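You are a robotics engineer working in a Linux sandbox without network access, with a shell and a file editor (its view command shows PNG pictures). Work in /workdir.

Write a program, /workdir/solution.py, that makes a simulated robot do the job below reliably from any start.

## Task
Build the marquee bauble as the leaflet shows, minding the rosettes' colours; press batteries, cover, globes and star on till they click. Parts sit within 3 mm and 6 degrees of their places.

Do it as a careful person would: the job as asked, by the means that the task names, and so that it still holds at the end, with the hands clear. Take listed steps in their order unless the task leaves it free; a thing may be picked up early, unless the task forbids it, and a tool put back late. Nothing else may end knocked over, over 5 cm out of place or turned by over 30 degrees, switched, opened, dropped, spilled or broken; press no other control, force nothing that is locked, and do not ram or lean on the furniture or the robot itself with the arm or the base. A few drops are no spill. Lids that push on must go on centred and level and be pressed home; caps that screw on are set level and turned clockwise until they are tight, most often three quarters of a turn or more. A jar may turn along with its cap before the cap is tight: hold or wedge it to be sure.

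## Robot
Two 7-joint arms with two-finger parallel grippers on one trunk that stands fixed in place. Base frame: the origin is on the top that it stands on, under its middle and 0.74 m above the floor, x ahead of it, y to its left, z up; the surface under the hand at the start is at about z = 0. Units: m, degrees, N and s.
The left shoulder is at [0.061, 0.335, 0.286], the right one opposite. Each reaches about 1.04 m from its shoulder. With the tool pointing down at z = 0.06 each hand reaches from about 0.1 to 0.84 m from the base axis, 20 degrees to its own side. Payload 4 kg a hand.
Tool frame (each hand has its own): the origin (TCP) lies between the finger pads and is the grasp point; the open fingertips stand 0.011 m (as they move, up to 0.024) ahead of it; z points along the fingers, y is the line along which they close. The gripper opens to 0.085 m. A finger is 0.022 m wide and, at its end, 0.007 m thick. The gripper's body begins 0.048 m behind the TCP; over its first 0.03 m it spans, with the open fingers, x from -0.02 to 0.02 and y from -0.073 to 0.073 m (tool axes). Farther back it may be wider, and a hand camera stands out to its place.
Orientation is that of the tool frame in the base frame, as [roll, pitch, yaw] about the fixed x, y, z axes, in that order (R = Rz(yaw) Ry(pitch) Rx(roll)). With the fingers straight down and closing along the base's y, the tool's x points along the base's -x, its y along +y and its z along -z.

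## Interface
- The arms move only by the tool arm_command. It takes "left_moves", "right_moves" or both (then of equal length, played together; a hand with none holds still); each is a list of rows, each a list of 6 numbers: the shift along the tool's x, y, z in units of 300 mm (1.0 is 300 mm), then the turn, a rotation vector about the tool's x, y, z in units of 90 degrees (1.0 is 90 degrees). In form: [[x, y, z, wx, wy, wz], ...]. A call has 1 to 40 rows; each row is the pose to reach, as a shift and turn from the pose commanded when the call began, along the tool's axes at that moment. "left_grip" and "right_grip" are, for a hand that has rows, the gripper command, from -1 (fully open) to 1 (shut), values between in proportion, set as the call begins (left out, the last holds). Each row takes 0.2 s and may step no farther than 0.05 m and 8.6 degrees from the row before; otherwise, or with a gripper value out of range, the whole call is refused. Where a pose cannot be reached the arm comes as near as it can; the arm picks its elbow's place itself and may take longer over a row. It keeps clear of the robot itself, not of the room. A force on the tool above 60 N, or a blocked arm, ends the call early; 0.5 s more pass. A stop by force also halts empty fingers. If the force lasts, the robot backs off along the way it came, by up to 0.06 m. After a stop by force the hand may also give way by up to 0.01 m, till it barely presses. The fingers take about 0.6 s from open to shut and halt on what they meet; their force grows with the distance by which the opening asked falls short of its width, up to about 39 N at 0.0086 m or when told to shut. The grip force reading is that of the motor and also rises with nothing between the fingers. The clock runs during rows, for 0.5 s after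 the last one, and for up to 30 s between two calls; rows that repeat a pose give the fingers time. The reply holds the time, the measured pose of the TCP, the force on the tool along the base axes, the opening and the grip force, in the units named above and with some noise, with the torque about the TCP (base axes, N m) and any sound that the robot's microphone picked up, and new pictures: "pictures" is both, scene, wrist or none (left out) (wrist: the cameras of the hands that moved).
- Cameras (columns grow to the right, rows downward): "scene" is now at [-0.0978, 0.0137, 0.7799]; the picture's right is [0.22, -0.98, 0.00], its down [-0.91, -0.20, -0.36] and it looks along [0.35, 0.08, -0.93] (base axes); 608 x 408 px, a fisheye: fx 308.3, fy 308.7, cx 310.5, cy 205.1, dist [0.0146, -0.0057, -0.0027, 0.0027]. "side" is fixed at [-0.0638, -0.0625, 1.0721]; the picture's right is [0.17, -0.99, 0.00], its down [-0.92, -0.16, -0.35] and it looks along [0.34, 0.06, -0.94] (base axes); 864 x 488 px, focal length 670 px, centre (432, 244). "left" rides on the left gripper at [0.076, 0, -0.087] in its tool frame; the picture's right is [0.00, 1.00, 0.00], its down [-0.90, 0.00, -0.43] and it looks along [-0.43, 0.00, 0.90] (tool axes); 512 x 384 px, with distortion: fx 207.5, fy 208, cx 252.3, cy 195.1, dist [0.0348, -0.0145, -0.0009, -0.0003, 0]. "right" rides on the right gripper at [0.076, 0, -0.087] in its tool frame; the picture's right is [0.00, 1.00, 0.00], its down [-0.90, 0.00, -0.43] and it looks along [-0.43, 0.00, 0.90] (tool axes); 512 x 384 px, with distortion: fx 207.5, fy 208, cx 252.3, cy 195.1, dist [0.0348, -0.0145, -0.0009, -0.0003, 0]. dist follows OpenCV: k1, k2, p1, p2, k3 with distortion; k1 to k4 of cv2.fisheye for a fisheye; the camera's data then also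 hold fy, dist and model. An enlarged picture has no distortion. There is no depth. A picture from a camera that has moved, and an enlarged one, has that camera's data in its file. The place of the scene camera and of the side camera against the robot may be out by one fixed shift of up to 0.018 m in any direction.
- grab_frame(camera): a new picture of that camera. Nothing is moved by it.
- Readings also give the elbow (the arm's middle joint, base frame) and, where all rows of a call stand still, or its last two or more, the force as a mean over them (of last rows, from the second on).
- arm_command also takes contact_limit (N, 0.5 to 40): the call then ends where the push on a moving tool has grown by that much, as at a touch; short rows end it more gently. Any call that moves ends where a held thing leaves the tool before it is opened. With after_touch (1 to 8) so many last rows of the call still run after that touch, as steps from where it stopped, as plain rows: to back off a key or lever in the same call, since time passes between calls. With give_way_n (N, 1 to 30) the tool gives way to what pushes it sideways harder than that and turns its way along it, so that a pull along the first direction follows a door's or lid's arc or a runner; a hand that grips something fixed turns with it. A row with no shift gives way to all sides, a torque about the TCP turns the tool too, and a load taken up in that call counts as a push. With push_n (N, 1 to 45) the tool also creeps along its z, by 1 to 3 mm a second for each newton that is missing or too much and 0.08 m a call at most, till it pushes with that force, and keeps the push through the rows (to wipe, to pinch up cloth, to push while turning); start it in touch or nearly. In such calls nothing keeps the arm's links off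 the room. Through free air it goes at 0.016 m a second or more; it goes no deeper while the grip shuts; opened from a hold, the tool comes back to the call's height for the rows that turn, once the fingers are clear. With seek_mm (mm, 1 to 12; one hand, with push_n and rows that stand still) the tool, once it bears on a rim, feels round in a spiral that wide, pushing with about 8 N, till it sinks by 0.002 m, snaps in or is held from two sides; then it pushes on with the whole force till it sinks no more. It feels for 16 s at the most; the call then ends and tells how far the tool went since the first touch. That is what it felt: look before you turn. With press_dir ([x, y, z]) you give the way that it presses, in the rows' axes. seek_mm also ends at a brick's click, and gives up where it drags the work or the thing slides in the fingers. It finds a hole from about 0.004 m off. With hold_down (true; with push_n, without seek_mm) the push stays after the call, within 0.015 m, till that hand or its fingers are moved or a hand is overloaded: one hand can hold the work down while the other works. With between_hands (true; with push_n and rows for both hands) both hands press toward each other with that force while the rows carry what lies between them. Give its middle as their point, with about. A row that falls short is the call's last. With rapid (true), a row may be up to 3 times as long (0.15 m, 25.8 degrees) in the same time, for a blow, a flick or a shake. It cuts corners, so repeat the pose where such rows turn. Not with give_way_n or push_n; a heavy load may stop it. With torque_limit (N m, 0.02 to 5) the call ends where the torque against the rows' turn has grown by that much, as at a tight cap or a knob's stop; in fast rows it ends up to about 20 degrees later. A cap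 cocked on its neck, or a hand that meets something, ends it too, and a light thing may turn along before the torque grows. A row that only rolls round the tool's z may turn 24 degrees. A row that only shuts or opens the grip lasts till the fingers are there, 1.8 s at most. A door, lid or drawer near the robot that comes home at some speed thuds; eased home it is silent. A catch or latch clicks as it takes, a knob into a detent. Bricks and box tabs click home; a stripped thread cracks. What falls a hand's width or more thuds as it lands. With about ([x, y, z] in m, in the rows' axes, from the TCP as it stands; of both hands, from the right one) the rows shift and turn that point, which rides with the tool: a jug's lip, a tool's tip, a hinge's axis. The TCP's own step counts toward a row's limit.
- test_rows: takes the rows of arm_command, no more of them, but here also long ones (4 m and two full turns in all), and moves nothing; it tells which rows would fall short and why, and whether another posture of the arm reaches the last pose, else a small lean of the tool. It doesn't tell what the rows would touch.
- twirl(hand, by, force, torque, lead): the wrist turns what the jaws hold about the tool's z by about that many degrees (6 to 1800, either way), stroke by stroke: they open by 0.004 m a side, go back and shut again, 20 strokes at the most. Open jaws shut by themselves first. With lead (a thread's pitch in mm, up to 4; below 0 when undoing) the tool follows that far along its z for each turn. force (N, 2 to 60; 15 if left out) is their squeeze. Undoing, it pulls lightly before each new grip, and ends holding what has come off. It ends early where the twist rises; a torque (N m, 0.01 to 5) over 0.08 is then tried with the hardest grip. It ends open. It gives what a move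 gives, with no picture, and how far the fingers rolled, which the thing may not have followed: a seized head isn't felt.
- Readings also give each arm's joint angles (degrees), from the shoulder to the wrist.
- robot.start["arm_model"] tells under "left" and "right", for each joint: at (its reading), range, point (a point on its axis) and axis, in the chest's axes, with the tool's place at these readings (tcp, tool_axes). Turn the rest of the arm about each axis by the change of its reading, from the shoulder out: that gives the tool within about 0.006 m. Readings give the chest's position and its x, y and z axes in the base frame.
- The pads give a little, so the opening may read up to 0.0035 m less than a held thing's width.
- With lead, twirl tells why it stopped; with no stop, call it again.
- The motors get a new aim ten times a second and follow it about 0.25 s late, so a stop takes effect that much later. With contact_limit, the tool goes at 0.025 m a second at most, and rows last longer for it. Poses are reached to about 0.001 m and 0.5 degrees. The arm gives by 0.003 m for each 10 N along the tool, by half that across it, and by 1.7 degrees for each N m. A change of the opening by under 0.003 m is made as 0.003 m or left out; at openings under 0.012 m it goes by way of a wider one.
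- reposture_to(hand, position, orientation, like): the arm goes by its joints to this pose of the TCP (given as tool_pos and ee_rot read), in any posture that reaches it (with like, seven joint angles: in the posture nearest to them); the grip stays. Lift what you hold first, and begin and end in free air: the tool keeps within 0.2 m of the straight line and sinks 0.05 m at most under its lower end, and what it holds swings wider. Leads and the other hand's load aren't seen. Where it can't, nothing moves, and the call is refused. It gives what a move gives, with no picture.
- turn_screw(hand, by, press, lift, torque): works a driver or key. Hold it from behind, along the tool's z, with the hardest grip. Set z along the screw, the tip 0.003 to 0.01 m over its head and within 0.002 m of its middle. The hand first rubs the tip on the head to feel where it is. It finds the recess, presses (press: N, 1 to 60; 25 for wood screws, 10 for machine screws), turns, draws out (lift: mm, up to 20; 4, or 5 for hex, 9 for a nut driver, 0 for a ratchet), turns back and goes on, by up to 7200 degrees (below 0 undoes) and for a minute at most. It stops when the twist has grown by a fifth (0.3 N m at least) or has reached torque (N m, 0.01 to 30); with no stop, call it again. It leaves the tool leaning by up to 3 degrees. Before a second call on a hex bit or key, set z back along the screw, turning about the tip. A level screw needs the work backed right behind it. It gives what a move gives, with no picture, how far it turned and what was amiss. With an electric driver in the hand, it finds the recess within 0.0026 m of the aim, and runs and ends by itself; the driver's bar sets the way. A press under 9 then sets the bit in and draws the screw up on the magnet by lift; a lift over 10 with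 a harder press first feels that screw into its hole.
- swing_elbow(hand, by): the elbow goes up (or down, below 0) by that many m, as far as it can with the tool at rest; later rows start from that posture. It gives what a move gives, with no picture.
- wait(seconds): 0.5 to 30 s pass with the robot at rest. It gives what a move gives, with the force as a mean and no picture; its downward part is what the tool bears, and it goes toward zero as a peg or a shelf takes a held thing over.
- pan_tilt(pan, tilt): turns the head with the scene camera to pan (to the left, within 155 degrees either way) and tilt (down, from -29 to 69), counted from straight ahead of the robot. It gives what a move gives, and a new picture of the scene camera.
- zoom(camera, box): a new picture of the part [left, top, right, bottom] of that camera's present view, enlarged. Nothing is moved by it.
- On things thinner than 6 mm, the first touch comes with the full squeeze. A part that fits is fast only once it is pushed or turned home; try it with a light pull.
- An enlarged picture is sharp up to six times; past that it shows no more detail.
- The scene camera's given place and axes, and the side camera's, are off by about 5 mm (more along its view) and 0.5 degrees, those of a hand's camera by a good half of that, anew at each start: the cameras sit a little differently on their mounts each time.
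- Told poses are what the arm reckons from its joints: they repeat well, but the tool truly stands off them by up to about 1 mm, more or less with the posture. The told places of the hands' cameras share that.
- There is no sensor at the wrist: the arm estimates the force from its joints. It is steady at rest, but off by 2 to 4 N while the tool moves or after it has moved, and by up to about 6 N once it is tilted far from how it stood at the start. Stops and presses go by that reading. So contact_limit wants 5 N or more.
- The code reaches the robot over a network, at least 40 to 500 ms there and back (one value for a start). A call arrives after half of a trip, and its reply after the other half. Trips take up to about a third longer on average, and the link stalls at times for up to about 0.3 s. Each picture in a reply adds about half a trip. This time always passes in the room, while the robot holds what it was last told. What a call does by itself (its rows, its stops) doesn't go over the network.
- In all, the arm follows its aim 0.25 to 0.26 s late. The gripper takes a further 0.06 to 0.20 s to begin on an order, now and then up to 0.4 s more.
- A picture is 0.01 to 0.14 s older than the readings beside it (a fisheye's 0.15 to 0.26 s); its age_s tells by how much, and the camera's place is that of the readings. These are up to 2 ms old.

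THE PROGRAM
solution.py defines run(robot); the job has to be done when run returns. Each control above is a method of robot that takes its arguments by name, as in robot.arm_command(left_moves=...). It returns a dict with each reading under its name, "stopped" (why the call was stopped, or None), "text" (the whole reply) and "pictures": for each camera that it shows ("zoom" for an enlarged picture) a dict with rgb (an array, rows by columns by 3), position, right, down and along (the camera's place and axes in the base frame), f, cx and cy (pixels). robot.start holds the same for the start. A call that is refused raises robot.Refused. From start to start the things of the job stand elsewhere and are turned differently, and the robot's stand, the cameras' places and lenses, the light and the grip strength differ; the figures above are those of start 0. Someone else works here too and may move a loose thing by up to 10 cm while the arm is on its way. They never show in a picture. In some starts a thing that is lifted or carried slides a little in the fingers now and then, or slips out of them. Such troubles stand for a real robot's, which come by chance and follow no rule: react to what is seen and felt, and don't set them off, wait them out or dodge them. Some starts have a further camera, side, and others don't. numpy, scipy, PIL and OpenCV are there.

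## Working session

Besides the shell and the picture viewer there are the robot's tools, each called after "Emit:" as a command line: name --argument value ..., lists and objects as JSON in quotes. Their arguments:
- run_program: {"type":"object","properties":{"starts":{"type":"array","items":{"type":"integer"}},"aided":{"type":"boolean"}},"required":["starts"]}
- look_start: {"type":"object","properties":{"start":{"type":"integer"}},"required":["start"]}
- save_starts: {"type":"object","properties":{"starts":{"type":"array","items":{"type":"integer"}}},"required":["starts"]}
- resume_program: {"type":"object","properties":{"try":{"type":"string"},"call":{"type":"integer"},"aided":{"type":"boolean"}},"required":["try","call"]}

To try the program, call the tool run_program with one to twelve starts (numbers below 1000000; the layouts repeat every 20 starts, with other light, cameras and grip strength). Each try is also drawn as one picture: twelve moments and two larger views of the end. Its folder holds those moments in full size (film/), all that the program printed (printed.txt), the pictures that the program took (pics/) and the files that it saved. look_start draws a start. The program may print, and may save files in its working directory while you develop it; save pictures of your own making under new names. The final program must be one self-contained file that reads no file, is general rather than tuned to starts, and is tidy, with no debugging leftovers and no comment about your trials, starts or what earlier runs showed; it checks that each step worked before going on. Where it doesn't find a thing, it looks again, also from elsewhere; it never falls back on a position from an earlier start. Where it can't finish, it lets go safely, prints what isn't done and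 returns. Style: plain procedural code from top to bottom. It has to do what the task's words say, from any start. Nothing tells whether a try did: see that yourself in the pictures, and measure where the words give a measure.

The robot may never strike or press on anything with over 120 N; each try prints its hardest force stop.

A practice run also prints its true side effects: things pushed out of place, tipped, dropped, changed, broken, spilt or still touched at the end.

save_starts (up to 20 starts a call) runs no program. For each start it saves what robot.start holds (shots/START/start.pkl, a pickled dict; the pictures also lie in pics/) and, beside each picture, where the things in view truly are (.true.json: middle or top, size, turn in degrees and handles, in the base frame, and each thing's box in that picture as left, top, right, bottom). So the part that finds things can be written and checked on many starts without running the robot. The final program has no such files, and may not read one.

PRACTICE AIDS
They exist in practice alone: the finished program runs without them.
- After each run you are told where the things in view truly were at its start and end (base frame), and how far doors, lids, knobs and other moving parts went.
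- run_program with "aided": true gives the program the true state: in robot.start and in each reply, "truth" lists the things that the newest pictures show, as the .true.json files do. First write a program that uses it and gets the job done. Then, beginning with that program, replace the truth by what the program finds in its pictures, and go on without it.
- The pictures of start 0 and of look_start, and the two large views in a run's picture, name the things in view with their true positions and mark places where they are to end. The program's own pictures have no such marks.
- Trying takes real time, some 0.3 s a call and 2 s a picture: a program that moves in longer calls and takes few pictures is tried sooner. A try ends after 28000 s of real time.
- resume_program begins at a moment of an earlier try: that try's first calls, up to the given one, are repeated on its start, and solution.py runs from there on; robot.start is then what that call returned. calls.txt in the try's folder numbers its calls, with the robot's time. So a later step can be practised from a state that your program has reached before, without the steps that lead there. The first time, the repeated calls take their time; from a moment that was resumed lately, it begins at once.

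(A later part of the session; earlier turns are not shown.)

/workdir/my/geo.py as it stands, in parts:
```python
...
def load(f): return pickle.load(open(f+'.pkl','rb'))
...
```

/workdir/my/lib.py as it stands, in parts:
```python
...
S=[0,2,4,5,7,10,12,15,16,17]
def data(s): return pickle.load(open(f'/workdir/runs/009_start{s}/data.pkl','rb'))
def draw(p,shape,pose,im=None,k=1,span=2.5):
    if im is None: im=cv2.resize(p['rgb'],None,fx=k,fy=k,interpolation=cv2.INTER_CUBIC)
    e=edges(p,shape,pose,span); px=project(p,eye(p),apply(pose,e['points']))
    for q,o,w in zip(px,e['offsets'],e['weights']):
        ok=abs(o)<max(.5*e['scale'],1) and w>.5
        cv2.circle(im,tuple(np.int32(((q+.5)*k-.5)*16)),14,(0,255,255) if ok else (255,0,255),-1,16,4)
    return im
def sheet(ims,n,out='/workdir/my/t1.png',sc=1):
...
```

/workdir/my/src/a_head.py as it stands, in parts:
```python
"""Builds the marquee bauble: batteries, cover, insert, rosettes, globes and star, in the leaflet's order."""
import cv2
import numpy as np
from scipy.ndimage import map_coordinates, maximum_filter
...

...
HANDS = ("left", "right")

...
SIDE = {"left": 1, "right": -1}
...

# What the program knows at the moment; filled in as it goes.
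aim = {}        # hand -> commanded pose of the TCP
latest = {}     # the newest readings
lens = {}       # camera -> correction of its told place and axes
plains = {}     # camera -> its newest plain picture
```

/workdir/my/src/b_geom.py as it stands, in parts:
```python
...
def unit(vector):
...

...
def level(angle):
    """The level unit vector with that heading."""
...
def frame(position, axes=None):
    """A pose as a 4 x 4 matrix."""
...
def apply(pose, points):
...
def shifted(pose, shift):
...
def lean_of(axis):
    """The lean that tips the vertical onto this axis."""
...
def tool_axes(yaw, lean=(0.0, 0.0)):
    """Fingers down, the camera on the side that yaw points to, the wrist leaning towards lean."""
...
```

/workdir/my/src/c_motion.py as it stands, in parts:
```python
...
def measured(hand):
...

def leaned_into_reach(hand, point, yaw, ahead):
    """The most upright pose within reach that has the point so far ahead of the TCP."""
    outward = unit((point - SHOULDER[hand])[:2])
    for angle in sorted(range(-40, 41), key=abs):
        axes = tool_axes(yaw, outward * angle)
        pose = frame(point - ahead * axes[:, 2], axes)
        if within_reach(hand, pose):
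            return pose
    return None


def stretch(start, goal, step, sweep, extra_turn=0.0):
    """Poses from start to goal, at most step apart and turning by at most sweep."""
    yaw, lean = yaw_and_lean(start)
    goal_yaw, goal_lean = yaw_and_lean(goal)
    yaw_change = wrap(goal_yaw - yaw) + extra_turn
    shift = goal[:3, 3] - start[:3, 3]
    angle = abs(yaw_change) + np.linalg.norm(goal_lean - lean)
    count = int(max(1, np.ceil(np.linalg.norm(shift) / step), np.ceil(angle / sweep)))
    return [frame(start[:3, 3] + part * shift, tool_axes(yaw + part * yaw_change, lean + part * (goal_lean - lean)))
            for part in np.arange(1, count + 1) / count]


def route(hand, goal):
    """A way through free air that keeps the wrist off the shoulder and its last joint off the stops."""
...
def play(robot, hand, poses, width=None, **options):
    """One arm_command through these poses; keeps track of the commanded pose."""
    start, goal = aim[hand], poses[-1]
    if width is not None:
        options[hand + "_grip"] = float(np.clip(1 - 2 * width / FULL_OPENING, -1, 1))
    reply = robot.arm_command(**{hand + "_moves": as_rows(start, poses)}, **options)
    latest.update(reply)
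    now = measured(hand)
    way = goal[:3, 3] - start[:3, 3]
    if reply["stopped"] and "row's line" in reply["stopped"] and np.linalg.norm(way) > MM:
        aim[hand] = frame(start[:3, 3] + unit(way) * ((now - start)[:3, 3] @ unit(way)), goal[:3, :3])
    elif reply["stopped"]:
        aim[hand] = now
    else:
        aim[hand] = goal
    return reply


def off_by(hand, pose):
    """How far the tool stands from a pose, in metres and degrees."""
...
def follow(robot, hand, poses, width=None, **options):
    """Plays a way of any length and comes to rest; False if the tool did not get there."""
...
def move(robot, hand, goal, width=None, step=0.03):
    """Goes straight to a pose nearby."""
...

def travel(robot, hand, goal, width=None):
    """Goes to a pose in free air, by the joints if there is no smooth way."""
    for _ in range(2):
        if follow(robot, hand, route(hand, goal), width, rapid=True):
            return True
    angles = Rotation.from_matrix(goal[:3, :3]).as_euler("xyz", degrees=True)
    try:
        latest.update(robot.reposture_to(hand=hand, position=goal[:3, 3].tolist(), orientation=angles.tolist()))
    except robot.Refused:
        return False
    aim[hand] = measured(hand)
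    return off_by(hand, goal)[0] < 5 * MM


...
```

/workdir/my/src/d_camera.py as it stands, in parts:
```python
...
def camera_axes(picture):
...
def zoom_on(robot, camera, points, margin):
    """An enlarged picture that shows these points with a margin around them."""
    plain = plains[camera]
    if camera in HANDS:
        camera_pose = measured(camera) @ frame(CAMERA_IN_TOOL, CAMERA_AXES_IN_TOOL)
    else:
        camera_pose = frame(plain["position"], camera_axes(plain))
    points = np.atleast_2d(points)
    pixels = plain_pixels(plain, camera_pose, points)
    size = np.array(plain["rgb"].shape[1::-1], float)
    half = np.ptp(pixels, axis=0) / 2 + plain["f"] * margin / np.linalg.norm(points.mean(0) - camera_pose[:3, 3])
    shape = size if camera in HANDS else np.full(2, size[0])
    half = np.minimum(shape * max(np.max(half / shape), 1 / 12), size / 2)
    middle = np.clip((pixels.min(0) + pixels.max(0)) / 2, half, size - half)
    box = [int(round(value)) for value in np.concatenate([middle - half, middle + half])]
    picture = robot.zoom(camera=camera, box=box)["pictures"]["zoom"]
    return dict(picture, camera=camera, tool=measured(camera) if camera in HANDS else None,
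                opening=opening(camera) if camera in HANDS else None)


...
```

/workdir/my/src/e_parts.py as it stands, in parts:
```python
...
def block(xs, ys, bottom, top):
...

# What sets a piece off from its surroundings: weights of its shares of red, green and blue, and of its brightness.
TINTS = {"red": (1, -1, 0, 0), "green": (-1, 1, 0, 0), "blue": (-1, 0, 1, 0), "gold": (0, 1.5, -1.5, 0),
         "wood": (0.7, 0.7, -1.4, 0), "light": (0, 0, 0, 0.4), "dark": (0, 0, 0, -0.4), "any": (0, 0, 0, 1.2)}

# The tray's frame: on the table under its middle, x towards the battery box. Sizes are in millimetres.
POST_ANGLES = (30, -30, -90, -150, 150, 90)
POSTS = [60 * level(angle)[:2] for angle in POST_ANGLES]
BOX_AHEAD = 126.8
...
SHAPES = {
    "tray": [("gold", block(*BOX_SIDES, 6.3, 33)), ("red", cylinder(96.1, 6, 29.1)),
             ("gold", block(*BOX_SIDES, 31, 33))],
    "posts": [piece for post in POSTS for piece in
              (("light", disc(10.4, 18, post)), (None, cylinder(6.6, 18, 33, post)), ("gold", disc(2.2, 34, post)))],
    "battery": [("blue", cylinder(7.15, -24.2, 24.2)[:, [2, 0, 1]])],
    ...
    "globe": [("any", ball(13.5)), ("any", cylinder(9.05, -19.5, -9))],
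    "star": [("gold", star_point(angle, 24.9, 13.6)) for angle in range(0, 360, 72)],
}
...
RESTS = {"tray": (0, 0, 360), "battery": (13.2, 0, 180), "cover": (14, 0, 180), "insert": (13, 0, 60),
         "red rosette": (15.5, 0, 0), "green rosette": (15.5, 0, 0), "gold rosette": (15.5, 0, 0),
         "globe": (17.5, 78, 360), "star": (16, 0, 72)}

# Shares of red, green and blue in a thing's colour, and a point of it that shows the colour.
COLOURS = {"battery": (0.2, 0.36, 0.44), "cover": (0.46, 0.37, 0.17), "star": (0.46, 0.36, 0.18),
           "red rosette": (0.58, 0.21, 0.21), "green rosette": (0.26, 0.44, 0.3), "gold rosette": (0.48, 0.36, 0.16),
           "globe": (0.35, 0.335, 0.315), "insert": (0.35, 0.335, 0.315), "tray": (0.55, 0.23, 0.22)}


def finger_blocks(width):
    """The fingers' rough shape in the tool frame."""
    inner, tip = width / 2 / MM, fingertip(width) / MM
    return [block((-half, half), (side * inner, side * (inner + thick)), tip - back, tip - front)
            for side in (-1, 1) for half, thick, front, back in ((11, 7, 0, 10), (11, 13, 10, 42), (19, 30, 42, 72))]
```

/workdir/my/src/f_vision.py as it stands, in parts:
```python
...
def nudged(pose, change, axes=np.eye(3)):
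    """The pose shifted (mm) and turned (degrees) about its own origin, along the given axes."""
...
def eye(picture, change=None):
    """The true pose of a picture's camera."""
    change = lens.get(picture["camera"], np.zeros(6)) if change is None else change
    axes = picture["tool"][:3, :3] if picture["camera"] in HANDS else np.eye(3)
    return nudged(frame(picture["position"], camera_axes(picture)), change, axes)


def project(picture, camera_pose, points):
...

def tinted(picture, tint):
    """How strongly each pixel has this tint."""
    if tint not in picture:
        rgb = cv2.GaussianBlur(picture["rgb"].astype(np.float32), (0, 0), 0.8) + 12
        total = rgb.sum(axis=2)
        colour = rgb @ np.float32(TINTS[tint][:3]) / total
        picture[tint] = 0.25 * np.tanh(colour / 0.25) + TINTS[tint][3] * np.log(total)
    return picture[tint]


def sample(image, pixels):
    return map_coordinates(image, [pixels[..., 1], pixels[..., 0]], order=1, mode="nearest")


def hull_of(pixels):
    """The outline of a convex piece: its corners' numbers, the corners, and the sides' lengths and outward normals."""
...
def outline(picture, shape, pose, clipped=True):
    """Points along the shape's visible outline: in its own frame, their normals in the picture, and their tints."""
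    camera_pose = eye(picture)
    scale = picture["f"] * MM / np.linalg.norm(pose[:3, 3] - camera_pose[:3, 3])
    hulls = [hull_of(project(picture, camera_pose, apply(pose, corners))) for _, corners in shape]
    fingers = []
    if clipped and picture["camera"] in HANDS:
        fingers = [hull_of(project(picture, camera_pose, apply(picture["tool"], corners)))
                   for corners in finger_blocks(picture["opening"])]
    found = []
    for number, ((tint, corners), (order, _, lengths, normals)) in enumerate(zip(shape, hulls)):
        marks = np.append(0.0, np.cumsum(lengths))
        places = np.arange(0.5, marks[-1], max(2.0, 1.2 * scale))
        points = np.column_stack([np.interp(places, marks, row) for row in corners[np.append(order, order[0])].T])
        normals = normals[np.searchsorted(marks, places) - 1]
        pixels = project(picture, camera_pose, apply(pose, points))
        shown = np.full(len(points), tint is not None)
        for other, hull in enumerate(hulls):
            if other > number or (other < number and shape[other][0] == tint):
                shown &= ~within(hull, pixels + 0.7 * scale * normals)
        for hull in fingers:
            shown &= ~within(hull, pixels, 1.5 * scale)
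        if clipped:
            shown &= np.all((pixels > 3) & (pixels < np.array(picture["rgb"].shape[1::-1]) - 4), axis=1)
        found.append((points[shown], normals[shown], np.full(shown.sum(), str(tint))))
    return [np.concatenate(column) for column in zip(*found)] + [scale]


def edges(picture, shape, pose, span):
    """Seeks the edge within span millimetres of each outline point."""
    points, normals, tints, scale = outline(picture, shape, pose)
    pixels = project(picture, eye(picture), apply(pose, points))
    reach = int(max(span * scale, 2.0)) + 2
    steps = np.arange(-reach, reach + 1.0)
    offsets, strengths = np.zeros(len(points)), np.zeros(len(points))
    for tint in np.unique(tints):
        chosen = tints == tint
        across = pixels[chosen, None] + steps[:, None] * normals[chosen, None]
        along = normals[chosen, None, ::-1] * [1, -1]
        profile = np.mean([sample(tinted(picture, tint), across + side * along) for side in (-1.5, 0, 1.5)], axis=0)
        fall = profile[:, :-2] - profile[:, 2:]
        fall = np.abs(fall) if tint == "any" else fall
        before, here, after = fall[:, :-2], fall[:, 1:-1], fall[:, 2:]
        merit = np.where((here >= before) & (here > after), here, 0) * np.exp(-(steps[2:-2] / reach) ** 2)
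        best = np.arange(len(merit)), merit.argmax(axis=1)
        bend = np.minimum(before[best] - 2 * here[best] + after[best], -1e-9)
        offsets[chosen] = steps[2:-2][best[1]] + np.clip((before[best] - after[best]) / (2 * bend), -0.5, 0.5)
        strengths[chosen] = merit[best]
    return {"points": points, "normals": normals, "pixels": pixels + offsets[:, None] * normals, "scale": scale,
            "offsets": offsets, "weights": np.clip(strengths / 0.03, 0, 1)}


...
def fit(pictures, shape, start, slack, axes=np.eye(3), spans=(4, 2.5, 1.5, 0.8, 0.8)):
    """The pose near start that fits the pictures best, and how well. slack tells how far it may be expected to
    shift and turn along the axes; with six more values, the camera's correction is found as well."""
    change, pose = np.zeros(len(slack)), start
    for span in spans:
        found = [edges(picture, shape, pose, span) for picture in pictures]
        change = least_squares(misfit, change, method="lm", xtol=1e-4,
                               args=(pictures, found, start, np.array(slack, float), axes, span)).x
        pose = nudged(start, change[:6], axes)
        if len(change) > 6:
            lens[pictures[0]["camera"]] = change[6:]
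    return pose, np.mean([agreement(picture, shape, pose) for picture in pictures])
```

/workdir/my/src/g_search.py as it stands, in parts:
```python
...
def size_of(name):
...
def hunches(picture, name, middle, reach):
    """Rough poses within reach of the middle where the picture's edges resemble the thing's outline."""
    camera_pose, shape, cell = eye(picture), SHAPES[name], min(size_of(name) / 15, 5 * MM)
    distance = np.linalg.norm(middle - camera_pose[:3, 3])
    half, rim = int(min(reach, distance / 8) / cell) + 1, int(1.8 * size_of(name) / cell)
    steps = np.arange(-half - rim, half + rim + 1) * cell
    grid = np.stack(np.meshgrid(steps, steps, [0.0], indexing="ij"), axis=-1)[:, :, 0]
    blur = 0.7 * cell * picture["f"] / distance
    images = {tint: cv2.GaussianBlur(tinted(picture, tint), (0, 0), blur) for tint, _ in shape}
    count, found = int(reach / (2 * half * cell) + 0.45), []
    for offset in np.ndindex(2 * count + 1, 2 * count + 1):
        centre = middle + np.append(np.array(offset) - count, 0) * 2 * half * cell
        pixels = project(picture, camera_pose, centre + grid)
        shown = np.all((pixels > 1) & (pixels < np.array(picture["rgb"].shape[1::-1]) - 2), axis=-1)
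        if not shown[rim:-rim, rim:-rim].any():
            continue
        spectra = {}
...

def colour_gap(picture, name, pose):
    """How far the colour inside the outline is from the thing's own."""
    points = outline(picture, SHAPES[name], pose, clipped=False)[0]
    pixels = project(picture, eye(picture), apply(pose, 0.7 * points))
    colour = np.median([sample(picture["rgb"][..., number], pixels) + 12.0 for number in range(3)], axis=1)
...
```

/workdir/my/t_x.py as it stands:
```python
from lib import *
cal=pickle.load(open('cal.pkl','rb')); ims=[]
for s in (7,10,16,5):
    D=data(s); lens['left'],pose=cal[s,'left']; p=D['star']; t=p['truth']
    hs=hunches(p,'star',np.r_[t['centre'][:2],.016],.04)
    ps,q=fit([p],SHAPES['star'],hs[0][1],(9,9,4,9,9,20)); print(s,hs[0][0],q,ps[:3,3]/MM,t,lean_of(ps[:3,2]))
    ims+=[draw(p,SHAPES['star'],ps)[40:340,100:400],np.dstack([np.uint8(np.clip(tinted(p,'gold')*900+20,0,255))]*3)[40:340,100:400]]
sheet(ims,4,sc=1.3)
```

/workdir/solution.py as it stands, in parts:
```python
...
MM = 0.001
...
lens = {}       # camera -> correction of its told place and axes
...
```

View /workdir/my/t1.png

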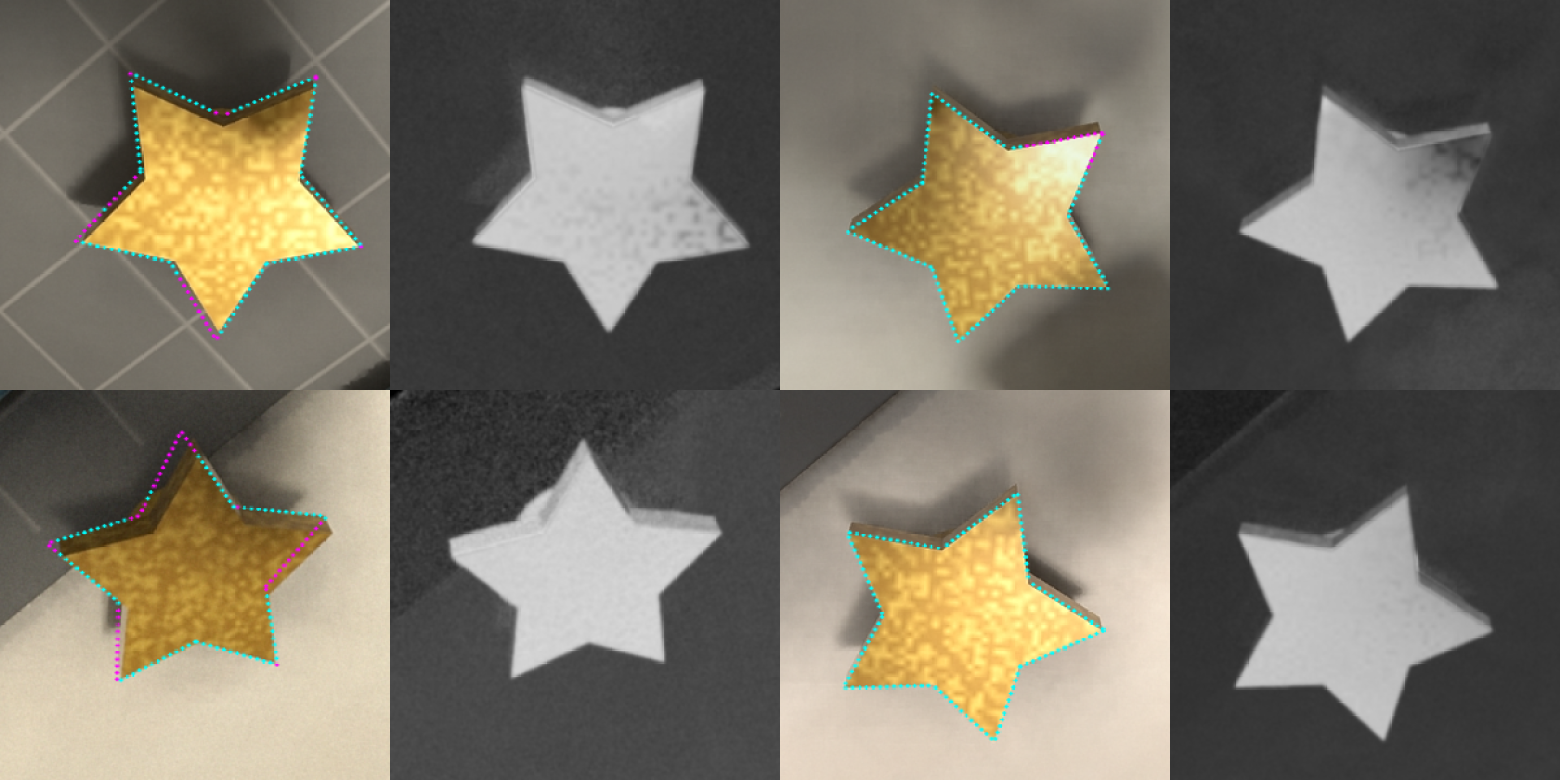

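```bash
cd /workdir/my; python3 - <<'E'
s=open('src/e_parts.py').read()
a=s.index('# What sets a piece'); b=s.index("# The tray's frame")
s=s[:a]+'''# What sets a piece off from its surroundings: weights of its shares of red, green and blue, and of its brightness.
# Where a tint has two sets of weights, either may show the edge.
TINTS = {"red": [(1, -1, 0, 0)], "green": [(-1, 1, 0, 0)], "blue": [(-1, 0, 1, 0)], "gold": [(0, 1.5, -1.5, 0)],
         "wood": [(0.7, 0.7, -1.4, 0)], "light": [(0, 0, 0, 0.4)], "dark": [(0, 0, 0, -0.4)],
         "glitter": [(0, 1.2, -1.2, 0), (0, 0, 0, 0.5)], "white": [(0, 0, 0, 1.2), (0, 0, 0, -1.2)]}

'''+s[b:]
s=s.replace('("any", ','("white", ').replace('[("gold", star_point','[("glitter", star_point')
open('src/e_parts.py','w').write(s)
s=open('src/f_vision.py').read()
a=s.index("def tinted("); b=s.index("def sample(")
s=s[:a]+'''def tinted(picture, weights):
    """How strongly each pixel answers to a tint's weights."""
    if weights not in picture:
        rgb = cv2.GaussianBlur(picture["rgb"].astype(np.float32), (0, 0), 0.8) + 12
        total = rgb.sum(axis=2)
        picture[weights] = 0.25 * np.tanh(rgb @ np.float32(weights[:3]) / total / 0.25) + weights[3] * np.log(total)
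    return picture[weights]


'''+s[b:]
a=s.index("        profile = np.mean("); b=s.index("        before, here, after")
s=s[:a]+'''        profiles = np.mean([[sample(tinted(picture, weights), across + side * along) for weights in TINTS[tint]]
                            for side in (-1.5, 0, 1.5)], axis=0)
        fall = (profiles[..., :-2] - profiles[..., 2:]).max(axis=0)
'''+s[b:]
s=s.replace("""    change, pose = np.zeros(len(slack)), start
""","""    change, pose = np.append(np.zeros(6), lens.get(pictures[0]["camera"], np.zeros(6)))[:len(slack)], start
""")
open('src/f_vision.py','w').write(s)
s=open('src/g_search.py').read()
s=s.replace('"any"','"white"').replace("tinted(picture, tint)","tinted(picture, TINTS[tint][0])")
open('src/g_search.py','w').write(s)
E
sed -i "s/tinted(p,'gold')/tinted(p,TINTS['gold'][0])/" t_x.py; python3 t_x.py | cut -c1-80,170-
cat > t_find2.py <<'E'
from lib import *
import time
cal=pickle.load(open('cal.pkl','rb')); ims=[]; G=[];B=[]
def rough(p,pose):
    cam=eye(p); a=np.radians(np.arange(0,360,10)); c=project(p,cam,pose[:3,3]); r=p['f']*.0135/np.linalg.norm(pose[:3,3]-cam[:3,3])
    I=tinted(p,(0,0,0,1)); v=np.array([sample(I,c+k*r*np.c_[np.cos(a),np.sin(a)]) for k in (.5,.6,.7)])
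    return np.abs(v-(np.roll(v,2,1)+np.roll(v,-2,1))/2).mean(), np.exp(v.mean())/np.exp(np.percentile(I[::4,::4],80))
for s in S:
    D=data(s); tray=cal[s,'right'][1]; lens.clear(); p=D['tile1']
    ps,q=fit([p],SHAPES['tray'],hunches(p,'tray',np.array([.35,0,0]),.3)[0][1],(9,9,.1,.1,.1,9),spans=(8,4,2))
    lens['scene']=np.r_[(tray-ps)[:3,3]/MM,0,0,0]
    _,q=fit([p],SHAPES['tray']+SHAPES['posts'],tray,(.01,)*6+(15,15,15,.3,.3,.3),spans=(4,2,1.5))
    T=[np.array(x['centre']) for x in D['truth'] if x['name']=='light globe']; R=[]
    for i,y in enumerate((.36,0,-.36)):
        p=D[f'tile{i}']
        for sc,pose in hunches(p,'globe',np.array([.35,y,.0175]),.3)[:40]:
            l=apply(np.linalg.inv(tray),pose[:3,3])
            if sc<.4 or (l[0]>.21 and abs(l[1])<.24): continue
            ps,q2=fit([p],SHAPES['globe'],pose,(9,9,3,15,15,20),spans=(3,2,1.5))
            d=min([np.linalg.norm((ps[:3,3]-c)[:2]) for c in T])
            R.append((q2,sc,colour_gap(p,'globe',ps),*rough(p,ps),d/MM,*ps[:2,3]))
    R=np.array(R); print(s,lens['scene'],round(q,2))
    for c in T:
        r=[x for x in R if np.linalg.norm(x[-2:]-c[:2])<.012]
        if r: G.append(max(r,key=lambda x:x[0]*x[1]))
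        else: print('  missed',c)
    B+=[x for x in R if x[5]>12]
G=np.array(G);B=np.array(B); np.set_printoptions(precision=3)
print(G[np.argsort(G[:,0]*G[:,1])][:10]); print(np.percentile(G[:,:6],[0,50,90,100],axis=0))
B=B[B[:,3]<G[:,3].max()*1.3]; print(len(B)); print(B[np.argsort(-B[:,0]*B[:,1])][:12])
E
python3 t_find2.py
```

```text
7 0.6320794929405151 1.0 [333.85 321.08  20.71] {'name': 'glitter star', 'centrep_z': [0.006, 0.02]} [-0.23  0.31]
10 0.5865361903685913 0.9538461538461539 [117.74  -7.5   14.42] {'name': 'glitteilt': 0, 'foot_top_z': [0.0, 0.014]} [0.08 0.47]
16 0.7128572917057796 0.8291318556788314 [219.87 125.86  14.66] {'name': 'glittet': 15, 'foot_top_z': [-0.003, 0.022]} [-15.84   0.16]
5 0.7264352072980967 0.9612403100775194 [198.04 -34.66  13.57] {'name': 'glitterilt': 0, 'foot_top_z': [0.0, 0.014]} [-0.46  0.64]
0 [-14.25   8.88  -6.04   0.04  -0.46  -0.01] 0.86
2 [-17.59   7.13  -3.39   0.03  -0.54  -0.1 ] 0.96
  missed [ 0.41 -0.51  0.02]
  missed [ 0.31 -0.53  0.01]
4 [-10.09 -10.02  -1.72  -0.18  -0.27  -0.05] 0.84
  missed [ 0.55 -0.33  0.01]
5 [-2.12  7.64  2.51 -0.08 -0.18  0.49] 0.97
  missed [ 0.54 -0.42  0.01]
  missed [ 0.57 -0.51  0.01]
7 [ 1.13 12.01 -4.18  0.14 -0.49 -0.  ] 0.92
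10 [-11.43  10.39  -4.58   0.16  -0.47   0.19] 0.84
12 [ 7.79 -2.43 -8.83  0.23 -0.42 -0.01] 0.86
  missed [ 0.55 -0.33  0.01]
15 [ -6.48  -8.56 -12.6    0.2   -0.49  -0.38] 0.97
  missed [ 0.54 -0.28  0.01]
16 [  7.98  -6.5  -12.05  -0.09  -0.48   0.37] 0.97
  missed [ 0.54 -0.41  0.01]
  missed [ 0.53 -0.48  0.02]
17 [ -9.61  -7.53 -11.87   0.08  -0.83  -0.14] 0.89
  missed [ 0.54 -0.33  0.01]
[[ 0.444  0.592  0.012  0.007  1.031  5.648  0.414 -0.426]
 [ 0.62   0.558  0.015  0.034  0.959 10.656  0.192 -0.083]
 [ 0.717  0.506  0.017  0.036  1.014  4.242  0.356 -0.423]
 [ 0.83   0.543  0.024  0.023  1.018  7.207  0.432 -0.432]
 [ 0.878  0.588  0.019  0.006  0.995  0.963  0.373 -0.504]
 [ 0.848  0.611  0.013  0.011  1.033  0.96   0.443 -0.397]
 [ 0.82   0.701  0.021  0.013  1.073  4.059  0.315 -0.409]
 [ 0.906  0.661  0.008  0.004  1.061  3.249  0.266 -0.398]
 [ 0.923  0.677  0.017  0.012  1.094  1.743  0.214 -0.22 ]
 [ 0.849  0.765  0.016  0.007  1.042  4.837  0.22  -0.397]]
[[ 0.444  0.506  0.001  0.002  0.947  0.833]
 [ 0.99   0.852  0.014  0.006  1.047  3.73 ]
 [ 1.     0.917  0.021  0.011  1.087  5.441]
 [ 1.     0.931  0.024  0.036  1.113 10.656]]
324
[[  0.788   0.662   0.013   0.01    0.948  15.809   0.306  -0.517]
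 [  0.776   0.646   0.124   0.02    0.564  87.509   0.315  -0.384]
 [  0.864   0.569   0.014   0.034   0.928 614.266   0.478   0.366]
 [  0.771   0.636   0.124   0.021   0.558 113.43    0.319  -0.388]
 [  0.809   0.575   0.066   0.026   0.599 577.997   0.462   0.332]
 [  0.727   0.621   0.017   0.036   0.963 514.825   0.413   0.276]
 [  0.667   0.669   0.007   0.042   0.679 354.097   0.556   0.21 ]
 [  0.778   0.57    0.145   0.045   0.564 102.709   0.472  -0.343]
 [  0.825   0.516   0.026   0.006   0.994  12.89    0.538  -0.322]
 [  0.839   0.493   0.016   0.039   0.92  527.626   0.391   0.235]
 [  0.807   0.509   0.006   0.037   0.93  476.621   0.395   0.353]
 [  0.649   0.629   0.007   0.044   0.677 352.691   0.553   0.21 ]]
```

```bash
cd /workdir/my; python3 - <<'E'
s=open('t_find2.py').read()
s=s.replace("    _,q=fit([p],SHAPES['tray']+SHAPES['posts'],tray,(.01,)*6+(15,15,15,.3,.3,.3),spans=(4,2,1.5))\n","")
s=s.replace("<.012]","<.022]").replace("x[5]>12","x[5]>22 and x[2]<.05 and x[4]>.8 and x[-1]<.1")
s=s.replace("        if r: G.append(max(r,key=lambda x:x[0]*x[1]))","""        if r: G.append(max(r,key=lambda x:x[0]*x[1]))
        if not r or G[-1][0]*G[-1][1]<.55:
            p=D['tile2' if c[1]<-.15 else 'tile1']; u,v=project(p,eye(p),c).astype(int); ims.append(cv2.resize(np.pad(p['rgb'],((40,40),(40,40),(0,0)))[v:v+80,u:u+80],None,fx=3,fy=3))
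        if r: pass""")
s+="sheet(ims,7)\n"
open('t_find2.py','w').write(s)
E
python3 t_find2.py
```

```text
0 [-9.25  9.3  -0.6   0.    0.    0.  ] 0.86
2 [-10.16   6.54  -0.4    0.     0.     0.  ] 0.83
  missed [ 0.41 -0.51  0.02]
4 [ -6.15 -12.92  -0.37   0.     0.     0.  ] 0.85
  missed [ 0.55 -0.33  0.01]
5 [ 3.79  9.46 -0.56  0.    0.    0.  ] 0.88
  missed [ 0.54 -0.42  0.01]
  missed [ 0.57 -0.51  0.01]
7 [ 7.76 13.86 -0.61  0.    0.    0.  ] 0.89
10 [-5.72 14.02 -0.06  0.    0.    0.  ] 0.85
12 [10.61  0.39 -0.4   0.    0.    0.  ] 0.68
15 [ -3.77 -10.47  -0.49   0.     0.     0.  ] 0.74
  missed [ 0.54 -0.28  0.01]
16 [11.13 -3.35 -0.73  0.    0.    0.  ] 0.77
  missed [ 0.54 -0.41  0.01]
  missed [ 0.53 -0.48  0.02]
17 [-1.23 -7.57 -0.48  0.    0.    0.  ] 0.73
  missed [ 0.54 -0.33  0.01]
[[ 0.413  0.588  0.012  0.007  1.031  6.242  0.412 -0.427]
 [ 0.626  0.585  0.019  0.006  1.045  3.065  0.204 -0.086]
 [ 0.751  0.489  0.018  0.04   1.001  6.242  0.355 -0.421]
 [ 0.762  0.486  0.025  0.005  1.01   5.833  0.544 -0.326]
 [ 0.745  0.557  0.018  0.024  1.016  8.115  0.43  -0.431]
 [ 0.848  0.618  0.011  0.011  1.033  1.198  0.443 -0.397]
 [ 0.804  0.674  0.012  0.01   0.945 14.431  0.308 -0.518]
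 [ 0.8    0.703  0.02   0.013  1.073  3.954  0.314 -0.41 ]
 [ 0.9    0.626  0.021  0.006  0.996  4.274  0.37  -0.506]
 [ 0.871  0.696  0.014  0.011  1.065  2.527  0.214 -0.221]]
[[ 0.413  0.486  0.     0.002  0.945  0.877]
 [ 1.     0.839  0.013  0.006  1.048  3.679]
 [ 1.     0.923  0.021  0.011  1.084  6.787]
 [ 1.     0.932  0.025  0.04   1.113 14.431]]
1
[[  0.306   0.448   0.006   0.002   0.974 265.351   0.055  -0.43 ]]
```

View /workdir/my/t1.png

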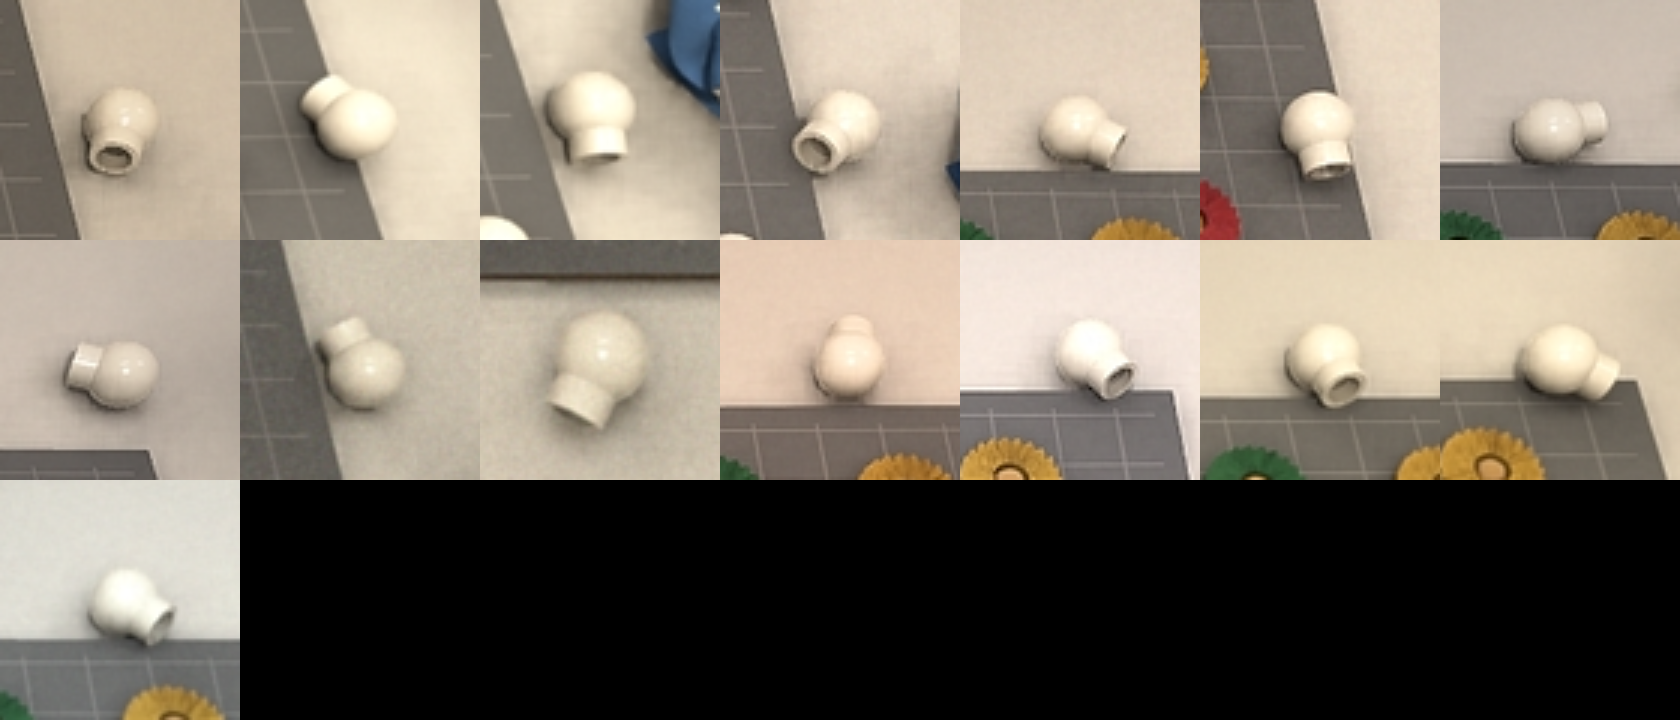

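```bash
cd /workdir/my; python3 - <<'E'
s=open('src/a_head.py').read()
a=s.index("# What the program knows")
s=s[:a]+'''# What the program knows at the moment; filled in as it goes.
aim = {}        # hand -> commanded pose of the TCP
latest = {}     # the newest readings
lens = {}       # camera -> correction of its told place and axes
plains = {}     # camera -> its newest plain picture
site = {}       # poses of the mat and the tray, and the free spots on the mat
loose = {}      # name -> poses where such things were seen lying about
placed = []     # name and pose in the tray's frame of what has been built in
held = {}       # the thing in hand: its name, the hand, its pose in the tool frame, the tool's pose at the pick
clicks = []     # the times at which something was heard to snap home
'''
open('src/a_head.py','w').write(s)

s=open('src/c_motion.py').read()
s=s.replace("""    latest.update(reply)
    now = measured(hand)
""","""    latest.update(reply)
    if re.search(r"heard:.*(snap|click)", reply["text"]):
        clicks.append(reply["time_s"])
    now = measured(hand)
""")
a=s.index("def leaned_into_reach"); b=s.index("def stretch")
s=s[:a]+s[b:]
a=s.index("def travel(")
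s=s[:a]+'''def swing(robot, hand, goal, width=None):
    """Goes to a pose in free air, by the joints if there is no smooth way."""
    for _ in range(2):
        if follow(robot, hand, route(hand, goal), width, rapid=True):
            return True
    angles = Rotation.from_matrix(goal[:3, :3]).as_euler("xyz", degrees=True)
    try:
        latest.update(robot.reposture_to(hand=hand, position=goal[:3, 3].tolist(), orientation=angles.tolist()))
    except robot.Refused:
        return False
    aim[hand] = measured(hand)
    return off_by(hand, goal)[0] < 5 * MM


def travel(robot, hand, goal, width=None):
    """Goes from one raised pose to another, and keeps back from the leaflet on the way."""
    if np.linalg.norm((goal - aim[hand])[:3]) > 0.3:
        for pose in (aim[hand], goal):
            if pose[0, 3] > 0.53:
                swing(robot, hand, shifted(pose, [0.5 - pose[0, 3], 0, 0.02]))
    return swing(robot, hand, goal, width)


def home_in(robot, hand, goal):
    """Goes to a pose nearby and takes out what the arm falls short by."""
    for attempt in range(4):
        rest = goal @ np.linalg.inv(measured(hand))
        distance, angle = off_by(hand, goal)
        if distance < 0.35 * MM and angle < 0.35:
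            break
        if not move(robot, hand, rest @ aim[hand] if attempt else goal, step=0.02):
            return False
    return True


def feel(robot, hand, shift, force=8.0):
    """Shifts the tool slowly; True if it met something."""
    goal = shifted(aim[hand], shift)
    return bool(play(robot, hand, stretch(aim[hand], goal, 4 * MM, 8.0) + [goal], contact_limit=force)["stopped"])


def back_off(robot, hand, shift):
    """Draws the tool away from where it stands."""
    goal = shifted(measured(hand), shift)
    move(robot, hand, goal)


def set_grip(robot, hand, width):
    play(robot, hand, [aim[hand]], width)


def park(robot, hand):
    goal = frame([0.33, SIDE[hand] * 0.50, 0.30], tool_axes(-SIDE[hand] * 90))
    if off_by(hand, goal)[0] > 0.02:
        travel(robot, hand, goal)


def make_room(robot, hand):
    park(robot, HANDS[1 - HANDS.index(hand)])
'''
open('src/c_motion.py','w').write(s)
s=open('src/a_head.py').read()
s=s.replace('import cv2\n','import re\n\nimport cv2\n')
open('src/a_head.py','w').write(s)

s=open('src/d_camera.py').read()
s=s.replace('''    return dict(picture, camera=camera, tool=measured(camera) if camera in HANDS else None,
                opening=opening(camera) if camera in HANDS else None)
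''','''    if camera not in HANDS:
        return dict(picture, camera=camera, tool=np.eye(4), blinds=[])
    fingers = [apply(measured(camera), corners) for corners in finger_blocks(opening(camera))]
    return dict(picture, camera=camera, tool=measured(camera), blinds=fingers)
''')
open('src/d_camera.py','w').write(s)
s=open('src/f_vision.py').read()
s=s.replace('''    axes = picture["tool"][:3, :3] if picture["camera"] in HANDS else np.eye(3)
    return nudged(frame(picture["position"], camera_axes(picture)), change, axes)''','''    return nudged(frame(picture["position"], camera_axes(picture)), change, picture["tool"][:3, :3])''')
a=s.index("    fingers = []\n"); b=s.index("    found = []\n    for number")
s=s[:a]+'''    blinds = [hull_of(project(picture, camera_pose, corners)) for corners in picture["blinds"] if clipped]
'''+s[b:]
s=s.replace("for hull in fingers:","for hull in blinds:")
open('src/f_vision.py','w').write(s)

s=open('src/g_search.py').read()
a=s.index("def colour_gap")
s=s[:a]+'''def looks_like(picture, name, pose):
    """Whether what lies inside the outline has the thing's colour, and for a globe its smooth brightness."""
    ring = np.array([level(angle) for angle in range(0, 360, 10)])
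    if name == "globe":
        inside = pose[:3, 3] + 8 * MM * ring @ eye(picture)[:3, :3].T
    else:
        inside = apply(pose, ring * INSIDE[name] * MM)
    pixels = project(picture, eye(picture), inside)
    rgb = np.column_stack([sample(picture["rgb"][..., number], pixels) + 12.0 for number in range(3)])
    total = rgb.sum(axis=1)
    gap = np.percentile(np.abs(rgb / total[:, None] - COLOURS[name]).max(axis=1), 70)
    if name != "globe":
        return gap < 0.11
    rough = np.median(np.abs(np.log(total / (np.roll(total, 2) + np.roll(total, -2)) * 2)))
    bright = np.median(total) / np.percentile(picture["rgb"][::8, ::8].sum(axis=2) + 36, 80)
    return gap < 0.05 and rough < 0.025 and bright > 0.68


def out_of_question(picture, name, pose):
    """Whether a sighting lies on the leaflet, or is a thing that has been built in already."""
    if "mat" not in site:
        return False
    x, y, _ = apply(np.linalg.inv(site["mat"]), pose[:3, 3]) / MM
    camera = eye(picture)[:3, 3]
    built = [(site["tray"] @ seat)[:3, 3] for other, seat in placed if other == name]
    apart = [np.linalg.norm(np.cross(point - camera, unit(pose[:3, 3] - camera))) for point in built]
    return (x > LEAFLET_AHEAD and abs(y) < LEAFLET_HALF + 0.25 * (x - LEAFLET_AHEAD)) or min(apart + [1]) < 0.012


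def sightings(picture, name, middle, reach, most):
    """The likeliest poses of such things in the picture, each with a score and the agreement of its outline."""
    found = []
    for score, pose in hunches(picture, name, middle, reach):
        if len(found) == most:
            break
        if looks_like(picture, name, pose) and not out_of_question(picture, name, pose):
            spans = (8, 5, 3, 1.5, 1) if size_of(name) > 0.04 else (4, 2.5, 1.5, 1)
            pose, quality = fit([picture], SHAPES[name], pose, SLACK[name], spans=spans)
            found.append((score * quality, quality, pose))
    return sorted(found, key=lambda entry: -entry[0])
'''
open('src/g_search.py','w').write(s)

s=open('src/e_parts.py').read()
s=s.replace('''# Shares of red, green and blue in a thing's colour, and a point of it that shows the colour.
''','''# How far off a rough pose may be: along x, y and z in millimetres, and about them in degrees.
SLACK = {name: (9, 9, 5, 8, 8, 20) for name in RESTS} | {"tray": (9, 9, 0.3, 0.1, 0.1, 9),
                                                         "globe": (9, 9, 4, 15, 15, 20)}

# Shares of red, green and blue in a thing's colour, and the half axes of an oval on it that shows the colour.
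''')
s=s.replace('''"tray": (0.55, 0.23, 0.22)}
''','''"tray": (0.55, 0.23, 0.22)}
INSIDE = {"battery": (21, 5, 0), "cover": (18, 15, 0), "star": (9, 9, 0), "red rosette": (14, 14, 0),
          "green rosette": (14, 14, 0), "gold rosette": (14, 14, 0), "insert": (35, 35, 0), "tray": (30, 30, 0)}

# What stands around the tray, in its frame: the mat, the leaflet that leans back from its foot, and the wall.
MAT = block((-107, 185), (-397, 397), 0, 6)
LEAFLET_AHEAD, LEAFLET_HALF, LEAFLET_TOP, LEAFLET_SLOPE = 204, 215, 260, 0.577
WALL_AHEAD = 390
''')
open('src/e_parts.py','w').write(s)
s=open('lib.py').read()
s=s.replace("def data(s): return pickle.load(open(f'/workdir/runs/009_start{s}/data.pkl','rb'))","""def data(s):
    D=pickle.load(open(f'/workdir/runs/009_start{s}/data.pkl','rb'))
    for p in D.values():
        if isinstance(p,dict) and 'camera' in p:
            if p['camera'] in HANDS: p['blinds']=[apply(p['tool'],c) for c in finger_blocks(p['opening'])]
            else: p['blinds']=[]; p['tool']=np.eye(4)
    return D""")
open('lib.py','w').write(s)
E
cat > t_find3.py <<'E'
from lib import *
import time
cal=pickle.load(open('cal.pkl','rb'))
tn={'battery':'battery','insert':'plaid insert','globe':'light globe','star':'glitter star'}
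for s in S[int(sys.argv[1])::2]:
    D=data(s); tray=cal[s,'right'][1]; lens.clear(); site.clear(); p=D['tile1']
    ps=sightings(p,'tray',np.array([.35,0,0]),.3,2)[0][2]
    lens['scene']=np.r_[(tray-ps)[:3,3]/MM,0,0,0]; site['mat']=site['tray']=tray; txt=''
    for name in ('globe','star','insert','battery','gold rosette'):
        T=[np.array(x['centre']) for x in D['truth'] if x['name']==tn.get(name,'paper rosette')]; R=[]
        for i,y in enumerate((.36,0,-.36)): R+=sightings(D[f'tile{i}'],name,np.array([.35,y,RESTS[name][0]*MM]),.3,12 if name=='globe' else 3)
        R.sort(key=lambda r:-r[0]); K=[]
        for r in R:
            if all(np.linalg.norm((r[2]-k[2])[:2,3])>.025 for k in K): K.append(r)
        txt+=' '+name[:4]+':'+' '.join(('%d' if min(np.linalg.norm(k[2][:2,3]-c[:2]) for c in T)<.025 else '(%d)')%(100*k[0]) for k in K[:{'globe':9,'battery':4,'gold rosette':3}.get(name,2)])
    print(s,txt)
    for h in HANDS: lens[h]=cal[s,h][0]
    txt=''
    for k in [f'globe{i}' for i in range(6)]+['star','insert','bat0','cover','ros2']:
        p=D[k]; name={'bat0':'battery','ros2':'gold rosette'}.get(k,k.rstrip('012345')); c=np.r_[p['truth']['centre'][:2],RESTS[name][0]*MM]
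        R=sightings(p,name,c+[.008,.005,0],.04 if k!='cover' else .08,2)
        txt+=f' {k[:2]}:'+(('%d/%d'%(100*R[0][0],100*R[0][1])) if R else 'NONE')
        if R and name=='globe': txt+='(%+d,%+.0f)'%(np.linalg.norm(lean_of(R[0][2][:3,2]))-p['truth']['tilt'],(apply(R[0][2],[0,0,-.003])-p['truth']['centre'])[2]/MM)
    print('  ',txt)
E
(python3 t_find3.py 0 > o1.txt &  python3 t_find3.py 1 > o2.txt; wait); cat o1.txt o2.txt
```

```text
0  glob:92 88 87 80 57 (29) (25) (22) (19) star:67 (17) inse:44 (4) batt:74 73 (44) (38) gold:77 75 (10)
    gl:90/100(+0,+0) gl:58/93(-8,+0) gl:80/100(+0,+0) gl:80/97(-1,-0) gl:90/97(+0,+0) gl:91/98(+0,+0) st:63/93 in:42/87 ba:70/93 co:80/99 ro:77/93
4  glob:92 83 70 53 35 (30) (26) 25 (24) star:68 (17) inse:38 (5) batt:74 74 (52) (40) gold:78 76 (11)
    gl:92/100(-1,+0) gl:58/84(-32,-1) gl:64/96(-3,+0) gl:72/98(-1,+1) gl:81/100(-1,+0) gl:88/100(+0,+0) st:66/93 in:35/86 ba:72/96 co:76/98 ro:77/92
7  glob:91 88 82 81 74 68 (25) (22) (19) star:60 (18) inse:43 (3) batt:70 65 (31) (30) gold:80 79 (19)
    gl:85/100(-1,+0) gl:56/92(+0,+0) gl:74/82(+0,-0) gl:80/92(-8,-0) gl:91/100(-1,-0) gl:88/100(-1,-0) st:63/100 in:44/89 ba:71/96 co:81/98 ro:77/91
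12  glob:91 87 79 75 74 39 (27) (22) (20) star:57 (15) inse:44 (5) batt:75 74 (43) (39) gold:77 75 (11)
    gl:83/96(+0,+1) gl:90/98(-1,+1) gl:75/92(-1,+1) gl:69/97(+0,+1) gl:64/96(-1,+1) gl:75/98(-1,+1) st:57/90 in:42/85 ba:70/96 co:80/98 ro:78/93
16  glob:92 89 87 55 40 (22) (22) (18) 18 star:61 (18) inse:48 (4) batt:74 74 (38) (32) gold:74 72 (13)
    gl:63/98(-3,+1) gl:81/97(-1,-0) gl:87/100(+0,+0) gl:86/100(+0,+0) gl:75/85(-1,+0) gl:90/100(+0,-0) st:58/82 in:40/86 ba:69/95 co:80/97 ro:78/95
2  glob:90 86 82 80 52 41 (20) (20) (18) star:62 (18) inse:69 (4) batt:74 73 (40) (32) gold:75 74 (13)
    gl:81/100(+0,+0) gl:92/100(-1,-0) gl:78/98(-1,-0) gl:58/85(-7,+0) gl:72/96(+0,+0) gl:85/100(+0,+0) st:57/92 in:56/93 ba:71/95 co:80/98 ro:78/94
5  glob:87 84 78 78 (40) 26 (20) (19) (17) star:49 (15) inse:39 (5) batt:73 72 (38) (37) gold:79 78 (13)
    gl:57/96(-4,+1) gl:56/87(-9,+0) gl:88/98(-1,+1) gl:92/100(+0,+1) gl:70/94(-1,+1) gl:88/97(+0,+1) st:69/96 in:35/86 ba:70/96 co:70/100 ro:76/91
10  glob:89 81 68 63 35 (25) 24 (21) (20) star:56 (17) inse:37 (4) batt:71 69 (44) (38) gold:77 75 (15)
    gl:93/100(+0,+0) gl:78/100(-14,+1) gl:53/96(+0,+0) gl:44/78(-7,+1) gl:56/97(+6,+2) gl:91/98(+0,+1) st:55/95 in:39/85 ba:67/93 co:82/98 ro:78/93
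15  glob:91 89 87 87 78 (28) (24) 19 (19) star:57 (16) inse:52 (3) batt:69 69 (32) (30) gold:80 79 (17)
    gl:32/50(-25,+9) gl:83/93(-1,+0) gl:93/100(+0,+0) gl:68/98(+0,+1) gl:92/98(+0,+0) gl:92/100(-1,+0) st:63/91 in:47/89 ba:69/96 co:76/99 ro:79/94
17  glob:92 80 75 72 64 29 (19) (17) (14) star:71 (10) inse:36 (5) batt:69 68 (43) (40) gold:79 78 (12)
    gl:47/77(+20,+1) gl:86/100(+0,+0) gl:61/97(-1,+0) gl:90/100(-1,+0) gl:81/100(-1,-0) gl:89/100(-1,-0) st:67/94 in:37/80 ba:65/92 co:79/97 ro:78/92
```

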